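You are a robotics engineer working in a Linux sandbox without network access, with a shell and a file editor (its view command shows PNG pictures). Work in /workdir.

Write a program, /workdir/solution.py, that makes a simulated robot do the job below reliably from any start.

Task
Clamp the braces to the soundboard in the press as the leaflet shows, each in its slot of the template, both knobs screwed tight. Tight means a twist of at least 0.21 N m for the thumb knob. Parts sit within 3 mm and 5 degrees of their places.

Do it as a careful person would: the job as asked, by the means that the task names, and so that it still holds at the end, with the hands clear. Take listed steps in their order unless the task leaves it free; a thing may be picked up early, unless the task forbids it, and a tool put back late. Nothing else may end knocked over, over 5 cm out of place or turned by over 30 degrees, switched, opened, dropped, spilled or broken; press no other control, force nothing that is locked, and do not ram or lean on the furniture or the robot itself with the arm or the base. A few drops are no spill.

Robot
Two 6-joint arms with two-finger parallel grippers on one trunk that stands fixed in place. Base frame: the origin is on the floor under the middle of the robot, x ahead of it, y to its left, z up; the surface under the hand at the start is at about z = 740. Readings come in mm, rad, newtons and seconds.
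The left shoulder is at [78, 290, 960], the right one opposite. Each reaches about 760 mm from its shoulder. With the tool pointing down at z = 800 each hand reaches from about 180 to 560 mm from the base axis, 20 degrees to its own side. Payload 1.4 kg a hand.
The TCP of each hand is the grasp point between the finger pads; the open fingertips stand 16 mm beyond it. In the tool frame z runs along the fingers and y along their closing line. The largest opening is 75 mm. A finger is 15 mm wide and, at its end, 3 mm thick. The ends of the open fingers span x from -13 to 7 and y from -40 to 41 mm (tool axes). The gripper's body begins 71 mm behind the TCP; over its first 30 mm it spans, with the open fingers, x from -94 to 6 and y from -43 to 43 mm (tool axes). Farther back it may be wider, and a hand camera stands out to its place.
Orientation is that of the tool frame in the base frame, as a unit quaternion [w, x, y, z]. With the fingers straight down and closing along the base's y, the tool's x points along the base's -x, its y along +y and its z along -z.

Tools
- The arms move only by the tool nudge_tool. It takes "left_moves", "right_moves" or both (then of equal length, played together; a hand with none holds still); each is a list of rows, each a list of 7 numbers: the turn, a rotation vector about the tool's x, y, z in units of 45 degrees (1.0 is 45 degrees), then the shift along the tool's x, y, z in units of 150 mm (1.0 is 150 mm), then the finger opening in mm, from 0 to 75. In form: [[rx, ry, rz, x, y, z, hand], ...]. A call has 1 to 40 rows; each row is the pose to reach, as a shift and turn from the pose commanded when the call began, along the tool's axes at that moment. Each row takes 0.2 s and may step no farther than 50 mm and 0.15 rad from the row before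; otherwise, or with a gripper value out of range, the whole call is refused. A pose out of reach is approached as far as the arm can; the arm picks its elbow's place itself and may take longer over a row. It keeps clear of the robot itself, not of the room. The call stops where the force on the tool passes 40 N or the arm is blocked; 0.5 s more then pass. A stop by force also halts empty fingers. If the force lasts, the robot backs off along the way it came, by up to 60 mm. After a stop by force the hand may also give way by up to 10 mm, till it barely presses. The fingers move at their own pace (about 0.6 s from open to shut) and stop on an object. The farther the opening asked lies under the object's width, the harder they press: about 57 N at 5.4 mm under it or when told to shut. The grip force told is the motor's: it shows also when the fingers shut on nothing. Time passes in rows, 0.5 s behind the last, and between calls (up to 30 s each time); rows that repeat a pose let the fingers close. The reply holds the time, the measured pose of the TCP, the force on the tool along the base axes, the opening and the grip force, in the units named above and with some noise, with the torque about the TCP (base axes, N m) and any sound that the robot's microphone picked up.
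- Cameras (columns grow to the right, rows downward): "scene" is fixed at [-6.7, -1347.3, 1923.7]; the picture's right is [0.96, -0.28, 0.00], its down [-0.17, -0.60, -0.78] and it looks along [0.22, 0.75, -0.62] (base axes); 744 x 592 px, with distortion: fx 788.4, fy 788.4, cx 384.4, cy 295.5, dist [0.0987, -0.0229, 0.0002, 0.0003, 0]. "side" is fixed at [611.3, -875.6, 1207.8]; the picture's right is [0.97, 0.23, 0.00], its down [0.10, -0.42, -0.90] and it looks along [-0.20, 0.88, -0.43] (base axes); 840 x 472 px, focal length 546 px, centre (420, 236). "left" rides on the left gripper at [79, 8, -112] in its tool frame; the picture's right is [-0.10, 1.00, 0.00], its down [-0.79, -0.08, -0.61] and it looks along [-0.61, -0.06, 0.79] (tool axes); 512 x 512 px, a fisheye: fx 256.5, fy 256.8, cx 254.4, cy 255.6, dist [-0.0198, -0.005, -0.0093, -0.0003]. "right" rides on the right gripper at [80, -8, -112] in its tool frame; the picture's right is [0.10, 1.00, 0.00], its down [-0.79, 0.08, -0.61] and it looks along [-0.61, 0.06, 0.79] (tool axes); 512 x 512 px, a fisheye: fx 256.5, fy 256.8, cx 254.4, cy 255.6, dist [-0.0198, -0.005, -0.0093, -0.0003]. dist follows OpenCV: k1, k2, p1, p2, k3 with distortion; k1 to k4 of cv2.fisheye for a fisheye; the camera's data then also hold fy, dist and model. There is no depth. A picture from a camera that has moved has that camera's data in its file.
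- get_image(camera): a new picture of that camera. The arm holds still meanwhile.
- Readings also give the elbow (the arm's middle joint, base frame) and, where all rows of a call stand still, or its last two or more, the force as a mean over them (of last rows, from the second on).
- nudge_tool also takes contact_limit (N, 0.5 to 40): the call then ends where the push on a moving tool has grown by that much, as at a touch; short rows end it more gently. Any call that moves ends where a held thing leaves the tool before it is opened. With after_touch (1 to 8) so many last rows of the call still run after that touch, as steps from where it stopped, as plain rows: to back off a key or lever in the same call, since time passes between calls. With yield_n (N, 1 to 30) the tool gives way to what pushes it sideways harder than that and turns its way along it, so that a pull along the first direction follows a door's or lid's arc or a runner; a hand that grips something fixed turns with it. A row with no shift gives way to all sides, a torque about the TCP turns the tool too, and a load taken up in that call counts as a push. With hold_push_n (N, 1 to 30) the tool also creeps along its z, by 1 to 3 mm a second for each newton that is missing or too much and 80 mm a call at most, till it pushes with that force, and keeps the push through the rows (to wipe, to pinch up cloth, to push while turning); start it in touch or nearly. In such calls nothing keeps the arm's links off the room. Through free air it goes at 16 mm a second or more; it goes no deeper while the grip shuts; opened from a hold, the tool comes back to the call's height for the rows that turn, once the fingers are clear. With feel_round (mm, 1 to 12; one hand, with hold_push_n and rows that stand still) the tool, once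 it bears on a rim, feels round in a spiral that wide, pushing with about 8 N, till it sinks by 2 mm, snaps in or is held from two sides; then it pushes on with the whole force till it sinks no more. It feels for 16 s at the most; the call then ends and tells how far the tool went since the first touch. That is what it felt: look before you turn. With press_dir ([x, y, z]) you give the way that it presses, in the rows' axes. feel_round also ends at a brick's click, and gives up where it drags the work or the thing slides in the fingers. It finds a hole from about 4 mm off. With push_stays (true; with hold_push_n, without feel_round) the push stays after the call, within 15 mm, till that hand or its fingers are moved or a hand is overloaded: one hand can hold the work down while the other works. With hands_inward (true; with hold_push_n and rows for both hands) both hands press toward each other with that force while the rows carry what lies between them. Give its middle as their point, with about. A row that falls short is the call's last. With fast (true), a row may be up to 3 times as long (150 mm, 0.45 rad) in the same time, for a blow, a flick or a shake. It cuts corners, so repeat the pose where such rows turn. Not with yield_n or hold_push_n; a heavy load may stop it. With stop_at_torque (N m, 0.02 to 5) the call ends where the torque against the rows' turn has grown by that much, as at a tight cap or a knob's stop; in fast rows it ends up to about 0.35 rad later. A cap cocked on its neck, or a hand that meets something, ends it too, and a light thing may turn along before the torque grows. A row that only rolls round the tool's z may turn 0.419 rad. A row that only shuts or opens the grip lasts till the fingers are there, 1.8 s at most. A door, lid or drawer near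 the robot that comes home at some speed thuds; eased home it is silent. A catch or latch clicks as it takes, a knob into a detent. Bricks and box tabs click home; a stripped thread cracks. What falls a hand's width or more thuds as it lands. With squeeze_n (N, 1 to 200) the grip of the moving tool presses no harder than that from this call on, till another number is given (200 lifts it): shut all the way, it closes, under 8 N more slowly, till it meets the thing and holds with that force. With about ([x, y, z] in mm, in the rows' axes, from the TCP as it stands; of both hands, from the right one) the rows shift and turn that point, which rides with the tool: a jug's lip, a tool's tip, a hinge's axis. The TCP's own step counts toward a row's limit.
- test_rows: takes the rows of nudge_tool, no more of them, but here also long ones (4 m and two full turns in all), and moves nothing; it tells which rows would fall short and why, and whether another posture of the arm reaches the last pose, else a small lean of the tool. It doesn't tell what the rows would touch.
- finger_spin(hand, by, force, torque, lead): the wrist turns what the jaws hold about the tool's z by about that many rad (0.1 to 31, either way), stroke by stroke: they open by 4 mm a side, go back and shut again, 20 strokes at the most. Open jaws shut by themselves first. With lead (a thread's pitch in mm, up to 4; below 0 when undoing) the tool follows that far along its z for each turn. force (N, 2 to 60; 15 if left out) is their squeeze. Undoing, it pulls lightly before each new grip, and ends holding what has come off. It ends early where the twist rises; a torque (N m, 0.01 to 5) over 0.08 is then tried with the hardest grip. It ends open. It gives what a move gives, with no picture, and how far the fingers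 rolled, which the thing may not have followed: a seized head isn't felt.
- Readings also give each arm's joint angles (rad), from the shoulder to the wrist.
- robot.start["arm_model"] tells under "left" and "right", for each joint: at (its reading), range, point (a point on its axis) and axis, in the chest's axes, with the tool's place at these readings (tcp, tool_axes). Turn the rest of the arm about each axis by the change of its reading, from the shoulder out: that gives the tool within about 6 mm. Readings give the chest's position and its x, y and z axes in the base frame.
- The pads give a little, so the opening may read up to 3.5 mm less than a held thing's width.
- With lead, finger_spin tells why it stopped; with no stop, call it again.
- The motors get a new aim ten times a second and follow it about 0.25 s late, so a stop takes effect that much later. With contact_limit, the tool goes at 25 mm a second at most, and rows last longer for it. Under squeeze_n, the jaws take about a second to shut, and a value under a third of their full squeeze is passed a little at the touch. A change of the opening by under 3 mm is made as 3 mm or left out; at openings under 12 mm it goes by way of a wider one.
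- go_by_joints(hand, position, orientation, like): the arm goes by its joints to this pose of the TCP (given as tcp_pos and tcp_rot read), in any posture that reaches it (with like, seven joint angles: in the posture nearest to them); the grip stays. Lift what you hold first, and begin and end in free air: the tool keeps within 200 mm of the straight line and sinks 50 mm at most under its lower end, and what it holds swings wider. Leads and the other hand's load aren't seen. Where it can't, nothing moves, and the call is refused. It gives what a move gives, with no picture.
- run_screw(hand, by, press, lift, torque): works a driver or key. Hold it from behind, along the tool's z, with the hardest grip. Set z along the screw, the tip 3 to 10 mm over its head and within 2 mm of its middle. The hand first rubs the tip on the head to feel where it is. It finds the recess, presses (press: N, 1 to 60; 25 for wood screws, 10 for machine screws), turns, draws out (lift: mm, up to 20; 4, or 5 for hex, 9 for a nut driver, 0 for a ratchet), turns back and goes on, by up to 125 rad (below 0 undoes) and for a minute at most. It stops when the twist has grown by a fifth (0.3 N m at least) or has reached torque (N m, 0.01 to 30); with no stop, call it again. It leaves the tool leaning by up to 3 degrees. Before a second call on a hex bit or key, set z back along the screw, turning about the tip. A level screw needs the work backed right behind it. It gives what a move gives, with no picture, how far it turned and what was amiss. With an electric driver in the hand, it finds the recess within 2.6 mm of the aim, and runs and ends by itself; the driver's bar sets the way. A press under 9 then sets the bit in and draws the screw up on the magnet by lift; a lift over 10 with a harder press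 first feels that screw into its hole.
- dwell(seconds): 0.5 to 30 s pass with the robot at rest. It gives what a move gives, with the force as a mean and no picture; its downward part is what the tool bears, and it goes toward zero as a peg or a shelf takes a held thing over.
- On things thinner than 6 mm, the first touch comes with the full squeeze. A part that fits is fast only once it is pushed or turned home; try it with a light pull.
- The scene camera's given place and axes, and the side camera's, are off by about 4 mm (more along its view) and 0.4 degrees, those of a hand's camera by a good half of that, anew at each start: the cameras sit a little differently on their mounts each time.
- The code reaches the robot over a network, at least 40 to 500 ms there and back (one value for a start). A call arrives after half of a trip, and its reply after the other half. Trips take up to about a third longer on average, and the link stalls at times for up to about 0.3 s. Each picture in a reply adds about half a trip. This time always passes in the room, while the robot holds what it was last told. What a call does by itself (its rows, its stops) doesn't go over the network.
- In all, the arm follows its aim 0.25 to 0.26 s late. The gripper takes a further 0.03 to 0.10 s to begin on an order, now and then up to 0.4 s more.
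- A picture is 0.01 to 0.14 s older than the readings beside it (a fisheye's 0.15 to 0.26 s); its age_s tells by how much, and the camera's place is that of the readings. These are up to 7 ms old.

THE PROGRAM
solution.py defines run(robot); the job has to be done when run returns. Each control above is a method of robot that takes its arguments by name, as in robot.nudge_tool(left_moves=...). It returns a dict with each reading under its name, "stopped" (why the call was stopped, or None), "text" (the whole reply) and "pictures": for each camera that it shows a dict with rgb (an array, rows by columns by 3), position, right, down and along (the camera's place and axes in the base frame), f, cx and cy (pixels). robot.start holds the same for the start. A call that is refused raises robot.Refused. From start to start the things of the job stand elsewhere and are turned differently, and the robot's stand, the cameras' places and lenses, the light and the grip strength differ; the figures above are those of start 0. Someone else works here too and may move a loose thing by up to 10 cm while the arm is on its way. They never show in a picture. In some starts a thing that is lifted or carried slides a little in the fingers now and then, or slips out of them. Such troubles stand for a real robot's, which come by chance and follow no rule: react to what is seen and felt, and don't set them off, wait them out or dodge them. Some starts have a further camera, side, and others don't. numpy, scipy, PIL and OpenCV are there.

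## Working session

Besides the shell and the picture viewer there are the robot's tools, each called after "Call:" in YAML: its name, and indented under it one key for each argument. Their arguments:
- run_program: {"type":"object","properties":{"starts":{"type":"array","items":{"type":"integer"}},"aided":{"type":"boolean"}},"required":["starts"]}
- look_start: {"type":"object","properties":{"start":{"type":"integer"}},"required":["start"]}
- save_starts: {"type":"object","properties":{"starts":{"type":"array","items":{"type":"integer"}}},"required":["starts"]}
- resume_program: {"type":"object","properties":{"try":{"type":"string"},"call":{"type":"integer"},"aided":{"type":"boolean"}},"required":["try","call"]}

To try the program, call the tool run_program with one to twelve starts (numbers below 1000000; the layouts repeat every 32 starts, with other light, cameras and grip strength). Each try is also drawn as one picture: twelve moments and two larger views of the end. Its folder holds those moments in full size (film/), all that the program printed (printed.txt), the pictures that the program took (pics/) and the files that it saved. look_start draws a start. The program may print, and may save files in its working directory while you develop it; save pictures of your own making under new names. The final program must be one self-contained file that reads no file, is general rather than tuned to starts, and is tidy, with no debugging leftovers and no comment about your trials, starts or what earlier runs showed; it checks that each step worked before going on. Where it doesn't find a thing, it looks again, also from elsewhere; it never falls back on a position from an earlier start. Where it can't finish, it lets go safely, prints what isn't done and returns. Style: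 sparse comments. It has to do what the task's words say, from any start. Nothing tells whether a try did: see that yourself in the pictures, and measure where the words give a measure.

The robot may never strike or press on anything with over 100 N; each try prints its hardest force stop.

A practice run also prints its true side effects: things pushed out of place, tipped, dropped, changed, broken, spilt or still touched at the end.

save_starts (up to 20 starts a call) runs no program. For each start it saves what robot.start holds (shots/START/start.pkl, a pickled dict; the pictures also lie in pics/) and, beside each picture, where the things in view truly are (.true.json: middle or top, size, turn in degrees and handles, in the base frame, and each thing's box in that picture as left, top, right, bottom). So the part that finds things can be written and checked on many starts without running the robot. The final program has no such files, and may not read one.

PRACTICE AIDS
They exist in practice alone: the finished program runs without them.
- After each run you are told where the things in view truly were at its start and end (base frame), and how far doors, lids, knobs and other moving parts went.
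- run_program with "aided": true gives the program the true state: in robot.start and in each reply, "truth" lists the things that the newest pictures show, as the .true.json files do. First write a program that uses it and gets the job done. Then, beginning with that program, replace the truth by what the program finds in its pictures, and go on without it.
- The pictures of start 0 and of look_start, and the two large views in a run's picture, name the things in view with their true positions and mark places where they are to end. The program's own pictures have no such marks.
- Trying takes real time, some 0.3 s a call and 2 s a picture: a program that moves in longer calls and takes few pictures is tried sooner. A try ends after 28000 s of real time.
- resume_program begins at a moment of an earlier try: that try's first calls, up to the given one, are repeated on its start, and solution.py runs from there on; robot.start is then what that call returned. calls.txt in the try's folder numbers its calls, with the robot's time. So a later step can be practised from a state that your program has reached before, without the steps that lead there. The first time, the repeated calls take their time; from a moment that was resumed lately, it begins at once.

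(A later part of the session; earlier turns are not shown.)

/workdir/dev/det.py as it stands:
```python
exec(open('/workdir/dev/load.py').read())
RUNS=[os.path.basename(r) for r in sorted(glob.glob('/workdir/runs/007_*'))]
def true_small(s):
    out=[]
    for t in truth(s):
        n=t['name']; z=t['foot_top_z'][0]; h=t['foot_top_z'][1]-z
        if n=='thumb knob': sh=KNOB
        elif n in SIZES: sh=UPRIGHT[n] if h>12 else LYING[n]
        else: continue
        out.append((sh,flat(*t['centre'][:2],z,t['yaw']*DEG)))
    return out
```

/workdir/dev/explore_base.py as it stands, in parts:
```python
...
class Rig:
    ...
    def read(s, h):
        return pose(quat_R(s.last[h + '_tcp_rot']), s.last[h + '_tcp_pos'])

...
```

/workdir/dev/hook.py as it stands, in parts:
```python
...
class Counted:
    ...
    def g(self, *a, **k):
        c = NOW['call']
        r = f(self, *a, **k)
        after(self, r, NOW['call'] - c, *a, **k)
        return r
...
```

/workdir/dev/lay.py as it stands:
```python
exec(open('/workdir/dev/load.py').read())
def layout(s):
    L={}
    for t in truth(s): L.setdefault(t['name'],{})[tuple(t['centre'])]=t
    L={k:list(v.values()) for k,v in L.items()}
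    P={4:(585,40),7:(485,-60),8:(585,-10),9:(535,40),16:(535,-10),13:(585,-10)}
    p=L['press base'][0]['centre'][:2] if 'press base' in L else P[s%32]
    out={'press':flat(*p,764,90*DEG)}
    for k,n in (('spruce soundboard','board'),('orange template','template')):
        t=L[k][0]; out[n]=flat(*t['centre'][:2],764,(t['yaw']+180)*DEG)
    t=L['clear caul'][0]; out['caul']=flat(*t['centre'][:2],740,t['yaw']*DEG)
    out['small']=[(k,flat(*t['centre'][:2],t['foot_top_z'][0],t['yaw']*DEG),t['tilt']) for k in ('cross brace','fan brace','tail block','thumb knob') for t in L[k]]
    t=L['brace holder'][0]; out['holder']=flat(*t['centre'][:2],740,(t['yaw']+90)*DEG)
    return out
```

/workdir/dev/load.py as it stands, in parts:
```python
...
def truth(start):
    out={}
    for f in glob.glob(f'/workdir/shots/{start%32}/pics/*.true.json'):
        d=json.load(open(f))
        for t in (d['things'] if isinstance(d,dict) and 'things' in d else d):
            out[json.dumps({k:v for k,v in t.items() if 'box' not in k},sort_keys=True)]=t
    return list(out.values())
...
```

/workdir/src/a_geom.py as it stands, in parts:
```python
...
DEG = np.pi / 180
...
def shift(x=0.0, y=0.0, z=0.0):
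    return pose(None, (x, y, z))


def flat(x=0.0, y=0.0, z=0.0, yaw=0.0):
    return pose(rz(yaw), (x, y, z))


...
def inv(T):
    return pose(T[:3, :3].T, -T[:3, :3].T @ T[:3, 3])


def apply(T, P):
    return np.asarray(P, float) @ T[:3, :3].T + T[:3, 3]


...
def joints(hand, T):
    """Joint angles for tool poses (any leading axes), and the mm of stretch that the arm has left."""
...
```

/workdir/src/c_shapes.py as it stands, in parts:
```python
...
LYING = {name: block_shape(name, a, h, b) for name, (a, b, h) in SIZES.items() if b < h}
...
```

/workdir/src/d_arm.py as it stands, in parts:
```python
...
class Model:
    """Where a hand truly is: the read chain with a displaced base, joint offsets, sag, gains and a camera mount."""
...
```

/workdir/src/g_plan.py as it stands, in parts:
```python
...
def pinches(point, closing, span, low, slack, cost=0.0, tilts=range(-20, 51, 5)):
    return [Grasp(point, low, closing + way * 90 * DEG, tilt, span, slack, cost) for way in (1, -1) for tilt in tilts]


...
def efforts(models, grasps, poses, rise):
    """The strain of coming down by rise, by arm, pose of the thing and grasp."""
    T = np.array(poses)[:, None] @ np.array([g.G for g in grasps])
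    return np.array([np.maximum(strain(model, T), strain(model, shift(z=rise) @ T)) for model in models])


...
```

View /workdir/start0/pics/000_scene.png

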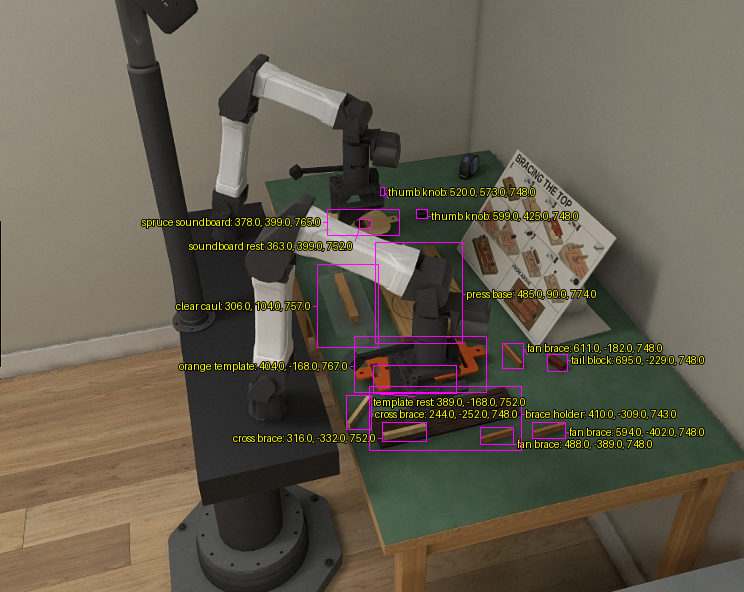

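```bash
cd /workdir && ls runs runs/020_start0 runs/018_start0 | head -80; cat runs/018_start0/log.txt | head -60; cat runs/020_start0/log.txt; cat /tmp/v.py
```

```text
runs:
003_start2
004_start2
004_start23
005_start23
006_start23
007_start0
007_start11
007_start12
007_start16
007_start20
007_start22
007_start24
007_start25
007_start26
007_start29
007_start5
007_start8
008_start0
008_start5
009_start0
009_start11
009_start5
010_start0
010_start22
010_start5
010_start8
011_start0
011_start5
011_start8
012_start0
012_start22
013_start0
014_start0
015_start0
016_start0
017_start0
018_start0
019_start0
020_start0

runs/018_start0:
calls.txt
ck_on.pkl
ck_started.pkl
film
film.png
log.txt
pics
printed.txt
rec.pkl
solution.py

runs/020_start0:
calls.txt
film
film.png
log.txt
pics
printed.txt
rec.pkl
solution.py
[761s c425 p1] took knob left tilt 20 [0.   0.   9.59] span 30 width 30.0 calls 10
[775s c434 p2]    mend 7 [-0.28 -0.13  0.33 -0.08  0.    0.  ]
[777s c436 p3]    mend 1 [-0.1  -0.08 -0.14 -0.09  0.    0.  ]
[777s c437 p4] [([484.0, 218.0, 826.0], -47.0, 0, {})]
[777s c437 p4]    keys [-0.72  1.75  5.22 -0.72  1.96  5.82] shares [0.93, 0.9]
[779s c439 p5]    keys [ 0.23 -1.09 -3.03  0.23 -0.87 -2.77] shares [0.99, 0.91]
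[779s c439 p5] [([481.0, 219.0, 817.0], -47.0, 1, {})]
[779s c439 p5] checkpoint on
[783s c441 p6] [-1.11  2.28 -2.93] -19.578254863190107 [([484.0, 219.0, 817.0], -67.0, 0, {})] [-1.5, 0.1, 0.2] [-0.02, -0.05, 0.02]
[787s c443 p7] [-1.83  2.31 -3.58] -39.58182369332492 [([484.0, 221.0, 817.0], -87.0, 0, {})] [-2.6, 0.2, -0.8] [0.01, -0.02, 0.04]
[792s c445 p8] [-1.15  2.98 -5.72] -59.60603920244371 [([485.0, 222.0, 814.0], -107.0, 0, {})] [1.1, 0.3, -0.3] [-0.05, -0.02, 0.02]
[796s c447 p9] [-0.8   2.75 -5.12] -79.73553788844002 [([485.0, 222.0, 815.0], -127.0, 1, {})] [-1.5, -0.9, -0.2] [0.0, -0.04, 0.05]
[800s c449 p10] [ 0.11  2.4  -4.75] -99.82471299908917 [([485.0, 222.0, 815.0], -147.0, 1, {})] [-1.2, -0.9, 0.2] [0.01, -0.05, 0.03]
[805s c453 p11] [([485.0, 221.0, 808.0], -147.0, 0, {})]
[805s c453 p11] checkpoint started
[1093s c550 p1] 45 w 28.7 [0.39 1.69 0.34] 45.2 [-75.0, -90.0] [ 3.2 -0.7 -1.7] [0.14 0.   0.1 ] Mz 0.10 [-0.21 -1.34  0.04 -0.51 -0.64 -0.47]
[1097s c552 p2] 15 w 28.4 [0.29 2.13 0.15] 15.4 [-106.0, -90.0] [ 2.7 -2.4 -1.8] [0.13 0.01 0.1 ] Mz 0.10 [-0.12 -1.31 -0.04 -0.49 -0.61 -0.65]
[1100s c554 p3] -5 w 28.4 [0.28 1.79 0.41] -4.5 [-126.0, -90.0] [ 5.1 -0.6 -2.4] [-0.05  0.13  0.06] Mz 0.05 [-0.1  -1.32  0.04 -0.6  -0.51 -0.76]
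[1103s c556 p4] -15 w 28.4 [-0.3   2.16 -0.96] -14.4 [-136.0, -90.0] [-3.4  0.7  0. ] [0.   0.03 0.13] Mz 0.14 [-0.16  1.02 -1.03  0.73 -0.78 -0.83]
[1105s c558 p5] -25 w 28.4 [-0.24  2.11 -0.81] -24.2 [-146.0, -90.0] [-2.2 -0.4 -0.2] [0.03 0.04 0.12] Mz 0.13 [-0.08  1.16 -1.25  1.   -0.65 -1.  ]
[1108s c560 p6] -30 w 28.4 [-0.39  1.83 -0.89] -28.9 [-151.0, -90.0] [-3.8  0.2  0.2] [-0.07  0.11  0.16] Mz 0.17 [-0.17  1.23 -1.39  1.18 -0.83 -1.33]
[1110s c562 p7] -35 w 28.4 [-0.1   2.17 -1.01] -33.9 [-156.0, -90.0] [-5.1 -0.5 -0.8] [ 0.05 -0.15  0.22] Mz 0.24 [-0.17  0.97 -0.94  0.74 -0.94 -1.3 ]
[1112s c564 p8] -40 w 28.4 [-0.36  2.11 -0.94] -38.4 [-160.0, -90.0] [-3.2  0.8  0.1] [0.02 0.08 0.27] Mz 0.28 [-0.13  1.18 -1.32  1.18 -0.94 -1.88]
[1114s c566 p9] -44 w 28.7 [-0.43  2.06 -1.12] -41.8 [-163.0, -90.0] [-4.2 -1.  -0.5] [0.   0.11 0.29] Mz 0.31 [-0.06  1.25 -1.51  1.46 -0.84 -2.39]
[1116s c568 p10] -48 w 29.0 [-0.19  2.   -0.98] -46.4 [-164.0, -90.0] [-4.1  0.6  0.3] [0.07 0.04 0.34] Mz 0.36 [-0.04  0.84 -0.72  0.57 -0.68 -1.84]
[1118s c570 p11] -52 w 29.4 [-0.31  2.38 -0.99] -50.2 [-164.0, -90.0] [-4.2 -0.4 -0.5] [ 0.09 -0.13  0.35] Mz 0.37 [-0.09  0.93 -0.85  0.7  -0.9  -1.95]
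[1121s c572 p12] -56 w 29.7 [-0.53  2.52 -0.87] -54.2 [-165.0, -90.0] [-3.9  0.2 -0.4] [0.06 0.07 0.31] Mz 0.33 [-0.08  0.98 -0.92  0.72 -0.91 -2.02]
[1123s c574 p13] -60 w 30.0 [-0.76  2.73 -1.01] -58.2 [-166.0, -90.0] [-5.4  0.5 -0.3] [ 0.06 -0.1   0.3 ] Mz 0.33 [-0.14  1.12 -1.18  0.96 -1.08 -2.06]
[1125s c576 p14] -64 w 30.0 [-0.44  2.99 -0.9 ] -62.9 [-166.0, -90.0] [-4.3 -0.3 -0.6] [ 0.05 -0.07  0.26] Mz 0.29 [-0.1   1.06 -1.03  0.72 -0.97 -1.21]
[1127s c578 p15] -68 w 30.0 [-0.57  2.31 -0.81] -66.8 [-166.0, -90.0] [-4.4 -0.6  0.7] [0.05 0.02 0.22] Mz 0.24 [-0.17  1.14 -1.17  0.89 -0.93 -1.45]
[1130s c580 p16] -72 w 30.0 [-0.29  2.02 -0.75] -70.9 [-166.0, -90.0] [-3.2 -0.8  0.3] [0.   0.01 0.15] Mz 0.17 [-0.14  1.15 -1.16  0.92 -0.78 -1.31]
[1130s c580 p16] [([485.0, 221.0, 801.0], -166.0, 0), ([485.0, 90.0, 774.0], -90.0, 0)]
[1132s c583 p17] [([485.0, 221.0, 801.0], -166.0, 0), ([485.0, 90.0, 774.0], -90.0, 0)]
exec(open('/workdir/dev/det.py').read())
models=[Model('left'),Model('right')]
for s in range(32):
    T=truth(s); by=lambda n:[t for t in T if t['name']==n]
    p=by('press base')[0]['centre']; L=by('leaflet')
    row=f'{s:2d} press {p[0]:.0f},{p[1]:4.0f} '
    if L:
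        L=L[0]; XL=flat(*L['centre'][:2],0,L['yaw']*DEG); sz=L['size']
        row+=f"leaf {L['centre'][0]-p[0]:.0f},{L['centre'][1]-p[1]:4.0f} {L['yaw']:.0f} {sz} "
        d=[np.linalg.norm(np.maximum(np.abs(apply(inv(XL),X[:3,3])[:2])-np.array(sz[:2])/2,0)) for sh,X in true_small(s)]
        row+=f'near {np.sort(d)[:2].round()} '
    row+=f'n{len(true_small(s))} lying {[sh.name[:3] for sh,X in true_small(s) if sh in LYING.values()]}'
    P=flat(*p[:2],764,np.pi/2); home=P@shift(z=18)
    gs=[g for x in (-70,-45,0,45,70) for g in pinches((x,0),90*DEG,22,14,20)]
    e=efforts(models,gs,[home],35)[:,0]+[g.cost for g in gs]; m,k=np.unravel_index(e.argmin(),e.shape)
    sp=joints(models[m].hand,home@gs[k].G)[1]
    row+=f' caul {e.min():.1f} {models[m].hand} t{gs[k].tilt} x{apply(gs[k].G,[2,0,14])[0]:.0f} spare {sp:.0f}'
    print(row)
```

```bash
cd /workdir && sed -n '/^def knob_truth/,/^STATE/p' runs/018_start0/solution.py | cut -c1-220 | head -60; sed -n '/^def knob_truth/,/^STATE/p' runs/019_start0/solution.py | cut -c1-220 | head -60; cat runs/019_start0/log.txt | cut -c1-200 | head -50
```

```text
def knob_truth():
    return [(t['centre'], t['yaw'], t['tilt'], {k: v for k, v in t.items() if k not in ('name', 'centre', 'yaw', 'tilt', 'size', 'box', 'foot_top_z')}) for t in NOW.get('truth') or [] if 'knob' in t['name'] and t['centre


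def run(robot):
    b, fresh = restored(robot, Job)
    try:
        thing = min(b.loose(KNOB.name), key=lambda t: t.X[1, 3])
        stud = shift(*apply(b.press.X, (STUD, 0, STUD_TOP)))
        arm = b.arm('left')
        grasps = [g for g in KNOB.grasps if g.tilt == 20]
        h = bearing('left', stud[:3, 3]) + 50 * DEG
        g = min(grasps, key=lambda g: efforts([arm.model], [g], [thing.X], 25)[0, 0, 0] + .3 * abs(yaw_of(thing.X @ g.G @ pose(DOWN)) - bearing('left', thing.X[:3, 3])))
        b.take(arm, thing, g)
        mouth = inv(b.press.X) @ stud @ flat(yaw=h - yaw_of(g.G @ pose(DOWN)))
        keys = np.array([(20, 0, 0), (-20, 0, 0)])
        b.travel(arm, arm.model.solve(b.press.X @ shift(z=9) @ mouth @ inv(thing.X)))
        press = b.align(arm, b.press, mouth, keys)
        say(knob_truth())
        arm.follow([arm.dipped(arm.q, b.heights(arm, press @ mouth, keys).mean() + 7)], .2, False)
        press = b.over(arm, b.press, 1.5)
        b.heights(arm, press @ mouth, keys)
        say(knob_truth())
        checkpoint(b, 'on')
        now = arm.tool() @ thing.X
        z = (inv(press @ mouth) @ now)[2, 3]
        for k in range(5):
            path = [arm.model.solve(press @ mouth @ flat(0, 0, z - 4, -a * DEG) @ inv(thing.X)) for a in np.linspace(20 * k, 20 * k + 20, 4)]
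            arm.follow(path, .4, False)
            arm.look()
            say((inv(press @ mouth) @ arm.tool() @ thing.X)[:3, 3], yaw_of(inv(press @ mouth) @ arm.tool() @ thing.X) / DEG, knob_truth(), NOW['reply']['left_force'], NOW['reply']['left_ft_torque'])
        b.let_go(arm, arm.tool() @ thing.X, 12)
        arm.look()
        say(knob_truth())
        checkpoint(b, 'started')
    except Exception:
        say(traceback.format_exc()[-500:])
    finally:
        dump()

STATE = b'eJzsvXk8V1v7+G2WoaKSpGQmMmvW3h9UMoY0mDLPY6YyJFGhNIiSRiENmk2J9iZDkoREmmiSSho0aKCHfV0659z36ZzO/f0+z/N7/V7354/zPnvvtdda176udQ1rb+fEcO1aMIqdbehneohdMYmLFeDsnbqZ583yuwOG65I4jQKcU9emDp53CvILhn/zdXMPSVX0ZNvMw7KGRrpBfs
def knob_truth():
    return [(t['centre'][2], t['yaw'], t['tilt']) for t in NOW.get('truth') or [] if 'knob' in t['name'] and t['centre'][2] > 760]


def run(robot):
    b, fresh = restored(robot, Job)
    try:
        arm = b.arm('left')
        stud = shift(*apply(b.press.X, (STUD, 0, 35.5)))
        arm.opening = 75
        for tilt, turn in ((10, 0), (40, 0), (25, 40)):
            pic = b.view(arm, stud[:3, 3], 190, tilt, turn)
        press = fit_at(b.uncovered(pic, b.stack), PRESS.edges, b.press.X, on_table(.5, .2)).X
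        stud = shift(*apply(press, (STUD, 0, 35.5)))
        g = Grasp((0, 0), 6, 0, 20, 30, 14)
        h = bearing('left', stud[:3, 3])
        arm.opening = g.opening
        b.travel(arm, arm.model.solve(stud @ flat(0, 0, 25, h + 75 * DEG) @ g.G))
        arm.follow(arm.line(stud @ flat(yaw=h + 75 * DEG) @ g.G), .3)
        z = 0
        for k in range(24):
            def arc(a0, a1):
                return [arm.model.solve(stud @ flat(0, 0, z, h + a * DEG) @ g.G) for a in np.linspace(a0, a1, 11)[1:]]
            arm.grip(0, squeeze_n=15)
            w = arm.width
            aims, way = arm.leading(arc(75, -75))
            stopped = None
            try:
                arm.send(aims[:1] + aims[1::2], .6, stop_at_torque=.15)
            except Trouble as e:
                stopped = str(e)
            r = NOW['reply']
            T = inv(stud) @ arm.tool() @ inv(g.G)
            arm.look()
            say(k, 'w', w, arm.width, T[:3, 3], round((yaw_of(T) - h) / DEG, 1), knob_truth(), r['left_force'], r['left_ft_torque'], (arm.aim - arm.q) / DEG, stopped)
            if stopped:
                say(r['text'][:600])
                checkpoint(b, 'stop')
                break
            z = T[2, 3] * .5 + z * .5
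            arm.grip(g.opening)
            aims, way = arm.leading(arc(-75, 75))
            arm.send(aims[:1] + aims[1::2] + [aims[-1]], 1)
            checkpoint(b, f's{k}')
    except Exception:
        say(traceback.format_exc()[-500:])
    finally:
        dump()

STATE = b'eJzsvWdYFsnWsEtGgooBEQOSQZCMqIjdD6AiUUAMJMk5SlIEkSACiiKKImYBMWAmiWI3WUREQIKYwASYMGDAgB7otXBm9h5nnP2+55zv+q79/Jh7uru6qlavVStUNzPRXDsFhNjZhn6mVezyyVysAGfvtE080Rq7+eeuT+Y0CnBOW5c2eN4pyC8Y/s3XzT0kTd6TbRNPgyY00g3yYy
[830s c465 p3] 0 w 30.7 28.4 [ 0.04  5.18 -1.41] -73.6 [(808.0, 72.0, 0)] [-4.3, 0.0, 0.3] [0.06, 0.13, 0.06] [-0.2   1.29 -1.49  1.31 -1.73 -1.55] None
[836s c467 p3] checkpoint s0
[849s c471 p4] 1 w 32.3 29.7 [ 0.22  3.54 -0.62] -74.1 [(807.0, -75.0, 0)] [-4.7, -0.1, -0.3] [0.05, -0.04, 0.04] [-0.12  1.14 -0.91  0.59 -1.07 -1.03] None
[855s c473 p4] checkpoint s1
[868s c477 p5] 2 w 32.3 30.0 [-0.01  2.97 -0.65] -73.9 [(807.0, 135.0, 0)] [-4.1, -0.2, 0.5] [0.03, 0.13, 0.06] [-0.19  1.35 -1.3   1.02 -1.04 -1.32] None
[875s c479 p5] checkpoint s2
[888s c483 p6] 3 w 32.3 28.4 [ 0.28  2.67 -0.63] -74.2 [(806.0, -17.0, 0)] [-5.7, -0.5, -0.4] [0.06, -0.06, 0.07] [-0.24  1.12 -0.9   0.63 -1.07 -1.03] None
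[894s c485 p6] checkpoint s3
[908s c489 p7] 4 w 31.7 29.4 [-0.01  3.38 -0.93] -73.8 [(806.0, -162.0, 0)] [-4.6, 0.7, -0.4] [0.07, 0.0, 0.08] [-0.14  1.39 -1.45  1.18 -1.06 -1.32] None
[914s c491 p7] checkpoint s4
[926s c495 p8] 5 w 31.7 30.4 [ 0.17  3.08 -0.91] -74.0 [(805.0, 50.0, 0)] [-4.8, 0.3, -0.5] [0.07, -0.07, 0.06] [-0.28  1.24 -1.13  0.89 -1.28 -1.32] None
[933s c497 p8] checkpoint s5
[945s c501 p9] 6 w 32.3 29.0 [ 0.28  3.33 -1.28] -74.0 [(805.0, -103.0, 0)] [-3.4, -0.1, 0.6] [0.08, 0.06, 0.1] [-0.29  1.44 -1.54  1.36 -1.39 -1.32] None
[952s c503 p9] checkpoint s6
[966s c507 p10] 7 w 31.7 28.1 [-0.12  5.16 -0.06] -73.8 [(804.0, 117.0, 0)] [-4.6, 0.8, -0.1] [0.1, 0.11, 0.08] [-0.09  1.44 -1.18  0.7  -1.46 -1.26] None
[972s c509 p10] checkpoint s7
[985s c513 p11] 8 w 32.7 29.7 [ 0.2   2.3  -0.67] -74.2 [(804.0, -29.0, 0)] [-3.6, 0.0, -0.1] [0.04, 0.0, 0.03] [-0.26  1.48 -1.57  1.32 -1.   -1.03] None
[992s c515 p11] checkpoint s8
[1004s c519 p12] 9 w 32.0 30.0 [ 0.32  2.89 -0.62] -73.8 [(803.0, -179.0, 0)] [-3.6, -0.4, 0.4] [0.03, 0.08, 0.1] [-0.19  1.4  -1.4   1.22 -1.04 -1.43] None
[1011s c521 p12] checkpoint s9
[1023s c525 p13] 10 w 32.0 28.4 [ 0.14  3.29 -1.11] -73.9 [(803.0, 28.0, 0)] [-4.3, 0.2, -0.4] [0.07, 0.15, 0.09] [-0.25  1.42 -1.53  1.32 -1.29 -1.32] None
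[1030s c527 p13] checkpoint s10
[1042s c531 p14] 11 w 32.3 28.1 [-0.27  5.2  -1.68] -73.8 [(802.0, -108.0, 0)] [-4.1, 1.3, 0.0] [0.07, 0.12, 0.08] [-0.09  1.31 -1.41  1.06 -1.46 -1.26] None
[1048s c533 p14] checkpoint s11
[1059s c537 p15] 12 w 32.3 29.7 [ 0.28  3.02 -1.09] -74.0 [(802.0, 106.0, 0)] [-4.8, -0.1, -0.2] [0.08, -0.01, 0.08] [-0.18  1.06 -0.76  0.48 -1.05 -1.15] None
[1066s c539 p15] checkpoint s12
[1079s c543 p16] 13 w 30.4 30.0 [ 0.01  2.53 -1.24] -74.2 [(801.0, -44.0, 0)] [-5.5, 0.9, 0.2] [0.07, -0.06, 0.07] [-0.26  1.08 -0.84  0.52 -1.06 -1.03] None
[1086s c545 p16] checkpoint s13
[1098s c549 p17] 14 w 32.0 0.0 [0.7  0.84 2.84] -74.4 [(801.0, -160.0, 0)] [-6.1, -0.2, 1.2] [0.06, -0.05, 0.0] [-0.26  1.99 -1.46  0.99 -0.6  -0.86] None
[1104s c551 p17] checkpoint s14
[1108s c554 p18] 15 w 32.0 12.9 [-0.09  0.    3.81] 58.6 [(801.0, -160.0, 0)] [-0.4, -0.8, -0.6] [-0.01, 0.02, 0.02] [0. 0. 0. 0. 0. 0.] the left arm was stopped: stopped in row 6 (left hand): the hel
[1108s c554 p18] t: 1107.7
left_tcp_pos: [483.4, 216.9, 827.8]
left_tcp_rot: [0.162, -0.413, 0.895, 0.047]
left_force: [-0.4, -0.8, -0.6]
left_ft_torque: [-0.01, 0.02, 0.02]
left_width: 12.9
left_gripper_force: 0.1
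left_joint angles: [0.211, 0.616, 0.0, 1.618, 0.698, 1.841, 1.049]
left_elbow: [228.9, 264.1, 1174.9]
right_tcp_pos: [272.2, -508.4, 936.0]
right_tcp_rot: [-0.002, 0.409, 0.912, 0.019]
right_force: [0.1, 0.2, -0.5]
right_ft_torque: [-0.01, -0.01, 0.0]
right_width: 47.9
right_gripper_force: 0.0
right_joint angles: [-0.801, 0.293, 0.0, 1.667, 1.199, 1.536, 0.04]
right_elbow: [126.9, -369.1, 1212.9]
le
[1108s c554 p18] checkpoint stop
```

```bash
cd /workdir && cat > /tmp/v.py <<'EOF'
exec(open('/workdir/dev/lay.py').read())
exec(open('/workdir/dev/det.py').read())
models=[Model('left'),Model('right')]
for s in range(32):
    T=truth(s); by=lambda n:[t for t in T if t['name']==n]
    p=layout(s)['press'][:3,3]; L=by('leaflet')
    row=f'{s:2d} {p[0]:.0f},{p[1]:4.0f} '
    if L:
        L=L[0]; XL=flat(*L['centre'][:2],0,L['yaw']*DEG); sz=L['size']
        row+=f"leaf {L['centre'][0]-p[0]:.0f},{L['centre'][1]-p[1]:4.0f} {L['yaw']:.0f} "
        d=[np.linalg.norm(np.maximum(np.abs(apply(inv(XL),X[:3,3])[:2])-np.array(sz[:2])/2,0)) for sh,X in true_small(s)]
        row+=f'near {np.sort(d)[:1].round()} '
    row+=f'n{len(true_small(s))} {[sh.name[:3] for sh,X in true_small(s) if sh in LYING.values()]}'
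    P=flat(*p[:2],764,np.pi/2); home=P@shift(z=18)
    gs=[g for x in (-70,-45,0,45,70) for g in pinches((x,0),90*DEG,22,14,20)]
    e=efforts(models,gs,[home],35)[:,0]+[g.cost for g in gs]; m,k=np.unravel_index(e.argmin(),e.shape)
    sp=joints(models[m].hand,home@gs[k].G)[1]
    row+=f' caul {e.min():.1f} t{gs[k].tilt} x{apply(gs[k].G,[2,0,14])[0]:.0f} sp{sp:.0f}'
    row+=' other '+str(sorted({t['name'] for t in T}-{'press base','spruce soundboard','orange template','clear caul','cross brace','fan brace','tail block','thumb knob','brace holder','leaflet','soundboard rest','template rest'}))
    print(row)
EOF
python3 /tmp/v.py
```

```text
 0 485,  90 n8 [] caul 0.4 t0 x70 sp91 other []
 1 585, -10 n8 [] caul 6.5 t50 x-70 sp13 other []
 2 485,  40 leaf 251, -59 -99 near [75.] n8 [] caul 0.5 t15 x70 sp69 other []
 3 535,-110 n8 [] caul 0.7 t-5 x-70 sp50 other []
 4 585,  40 n8 [] caul 6.1 t50 x70 sp14 other []
 5 535,  40 n8 ['fan'] caul 1.2 t-10 x70 sp44 other []
 6 535,  40 n8 [] caul 1.2 t-10 x70 sp44 other []
 7 485, -60 n8 [] caul 0.4 t10 x-70 sp67 other []
 8 585, -10 n8 [] caul 6.5 t50 x-70 sp13 other []
 9 535,  40 n8 [] caul 1.2 t-10 x70 sp44 other []
10 485,  90 n8 [] caul 0.4 t0 x70 sp91 other []
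11 635,  40 n8 [] caul inf t-20 x-70 sp-204 other []
12 485, -60 n8 [] caul 0.4 t10 x-70 sp67 other []
13 585, -10 n8 [] caul 6.5 t50 x-70 sp13 other []
14 535,  40 n8 [] caul 1.2 t-10 x70 sp44 other []
15 485, -10 n8 [] caul 0.6 t20 x-70 sp66 other []
16 535, -10 n8 [] caul 1.6 t35 x-70 sp44 other []
17 585, -10 n8 [] caul 6.5 t50 x-70 sp13 other []
18 585,  40 n8 [] caul 6.1 t50 x70 sp14 other []
19 535, -60 n8 [] caul 1.0 t-5 x-70 sp42 other []
20 485, -10 n8 ['fan'] caul 0.6 t20 x-70 sp66 other []
21 485, -10 n8 [] caul 0.6 t20 x-70 sp66 other []
22 535,  40 n8 [] caul 1.2 t-10 x70 sp44 other []
23 485,  40 n8 [] caul 0.5 t15 x70 sp69 other []
24 535, -60 n8 ['fan'] caul 1.0 t-5 x-70 sp42 other []
25 535,-110 n8 [] caul 0.7 t-5 x-70 sp50 other []
26 485,-110 n8 [] caul 0.3 t0 x-70 sp95 other []
27 485,  40 n8 [] caul 0.5 t15 x70 sp69 other []
28 485, -60 n8 [] caul 0.4 t10 x-70 sp67 other []
29 535,  90 n8 [] caul 0.8 t-5 x70 sp48 other []
30 535, -10 n8 [] caul 1.6 t35 x-70 sp44 other []
31 535,  90 n8 [] caul 0.8 t-5 x70 sp48 other []
```

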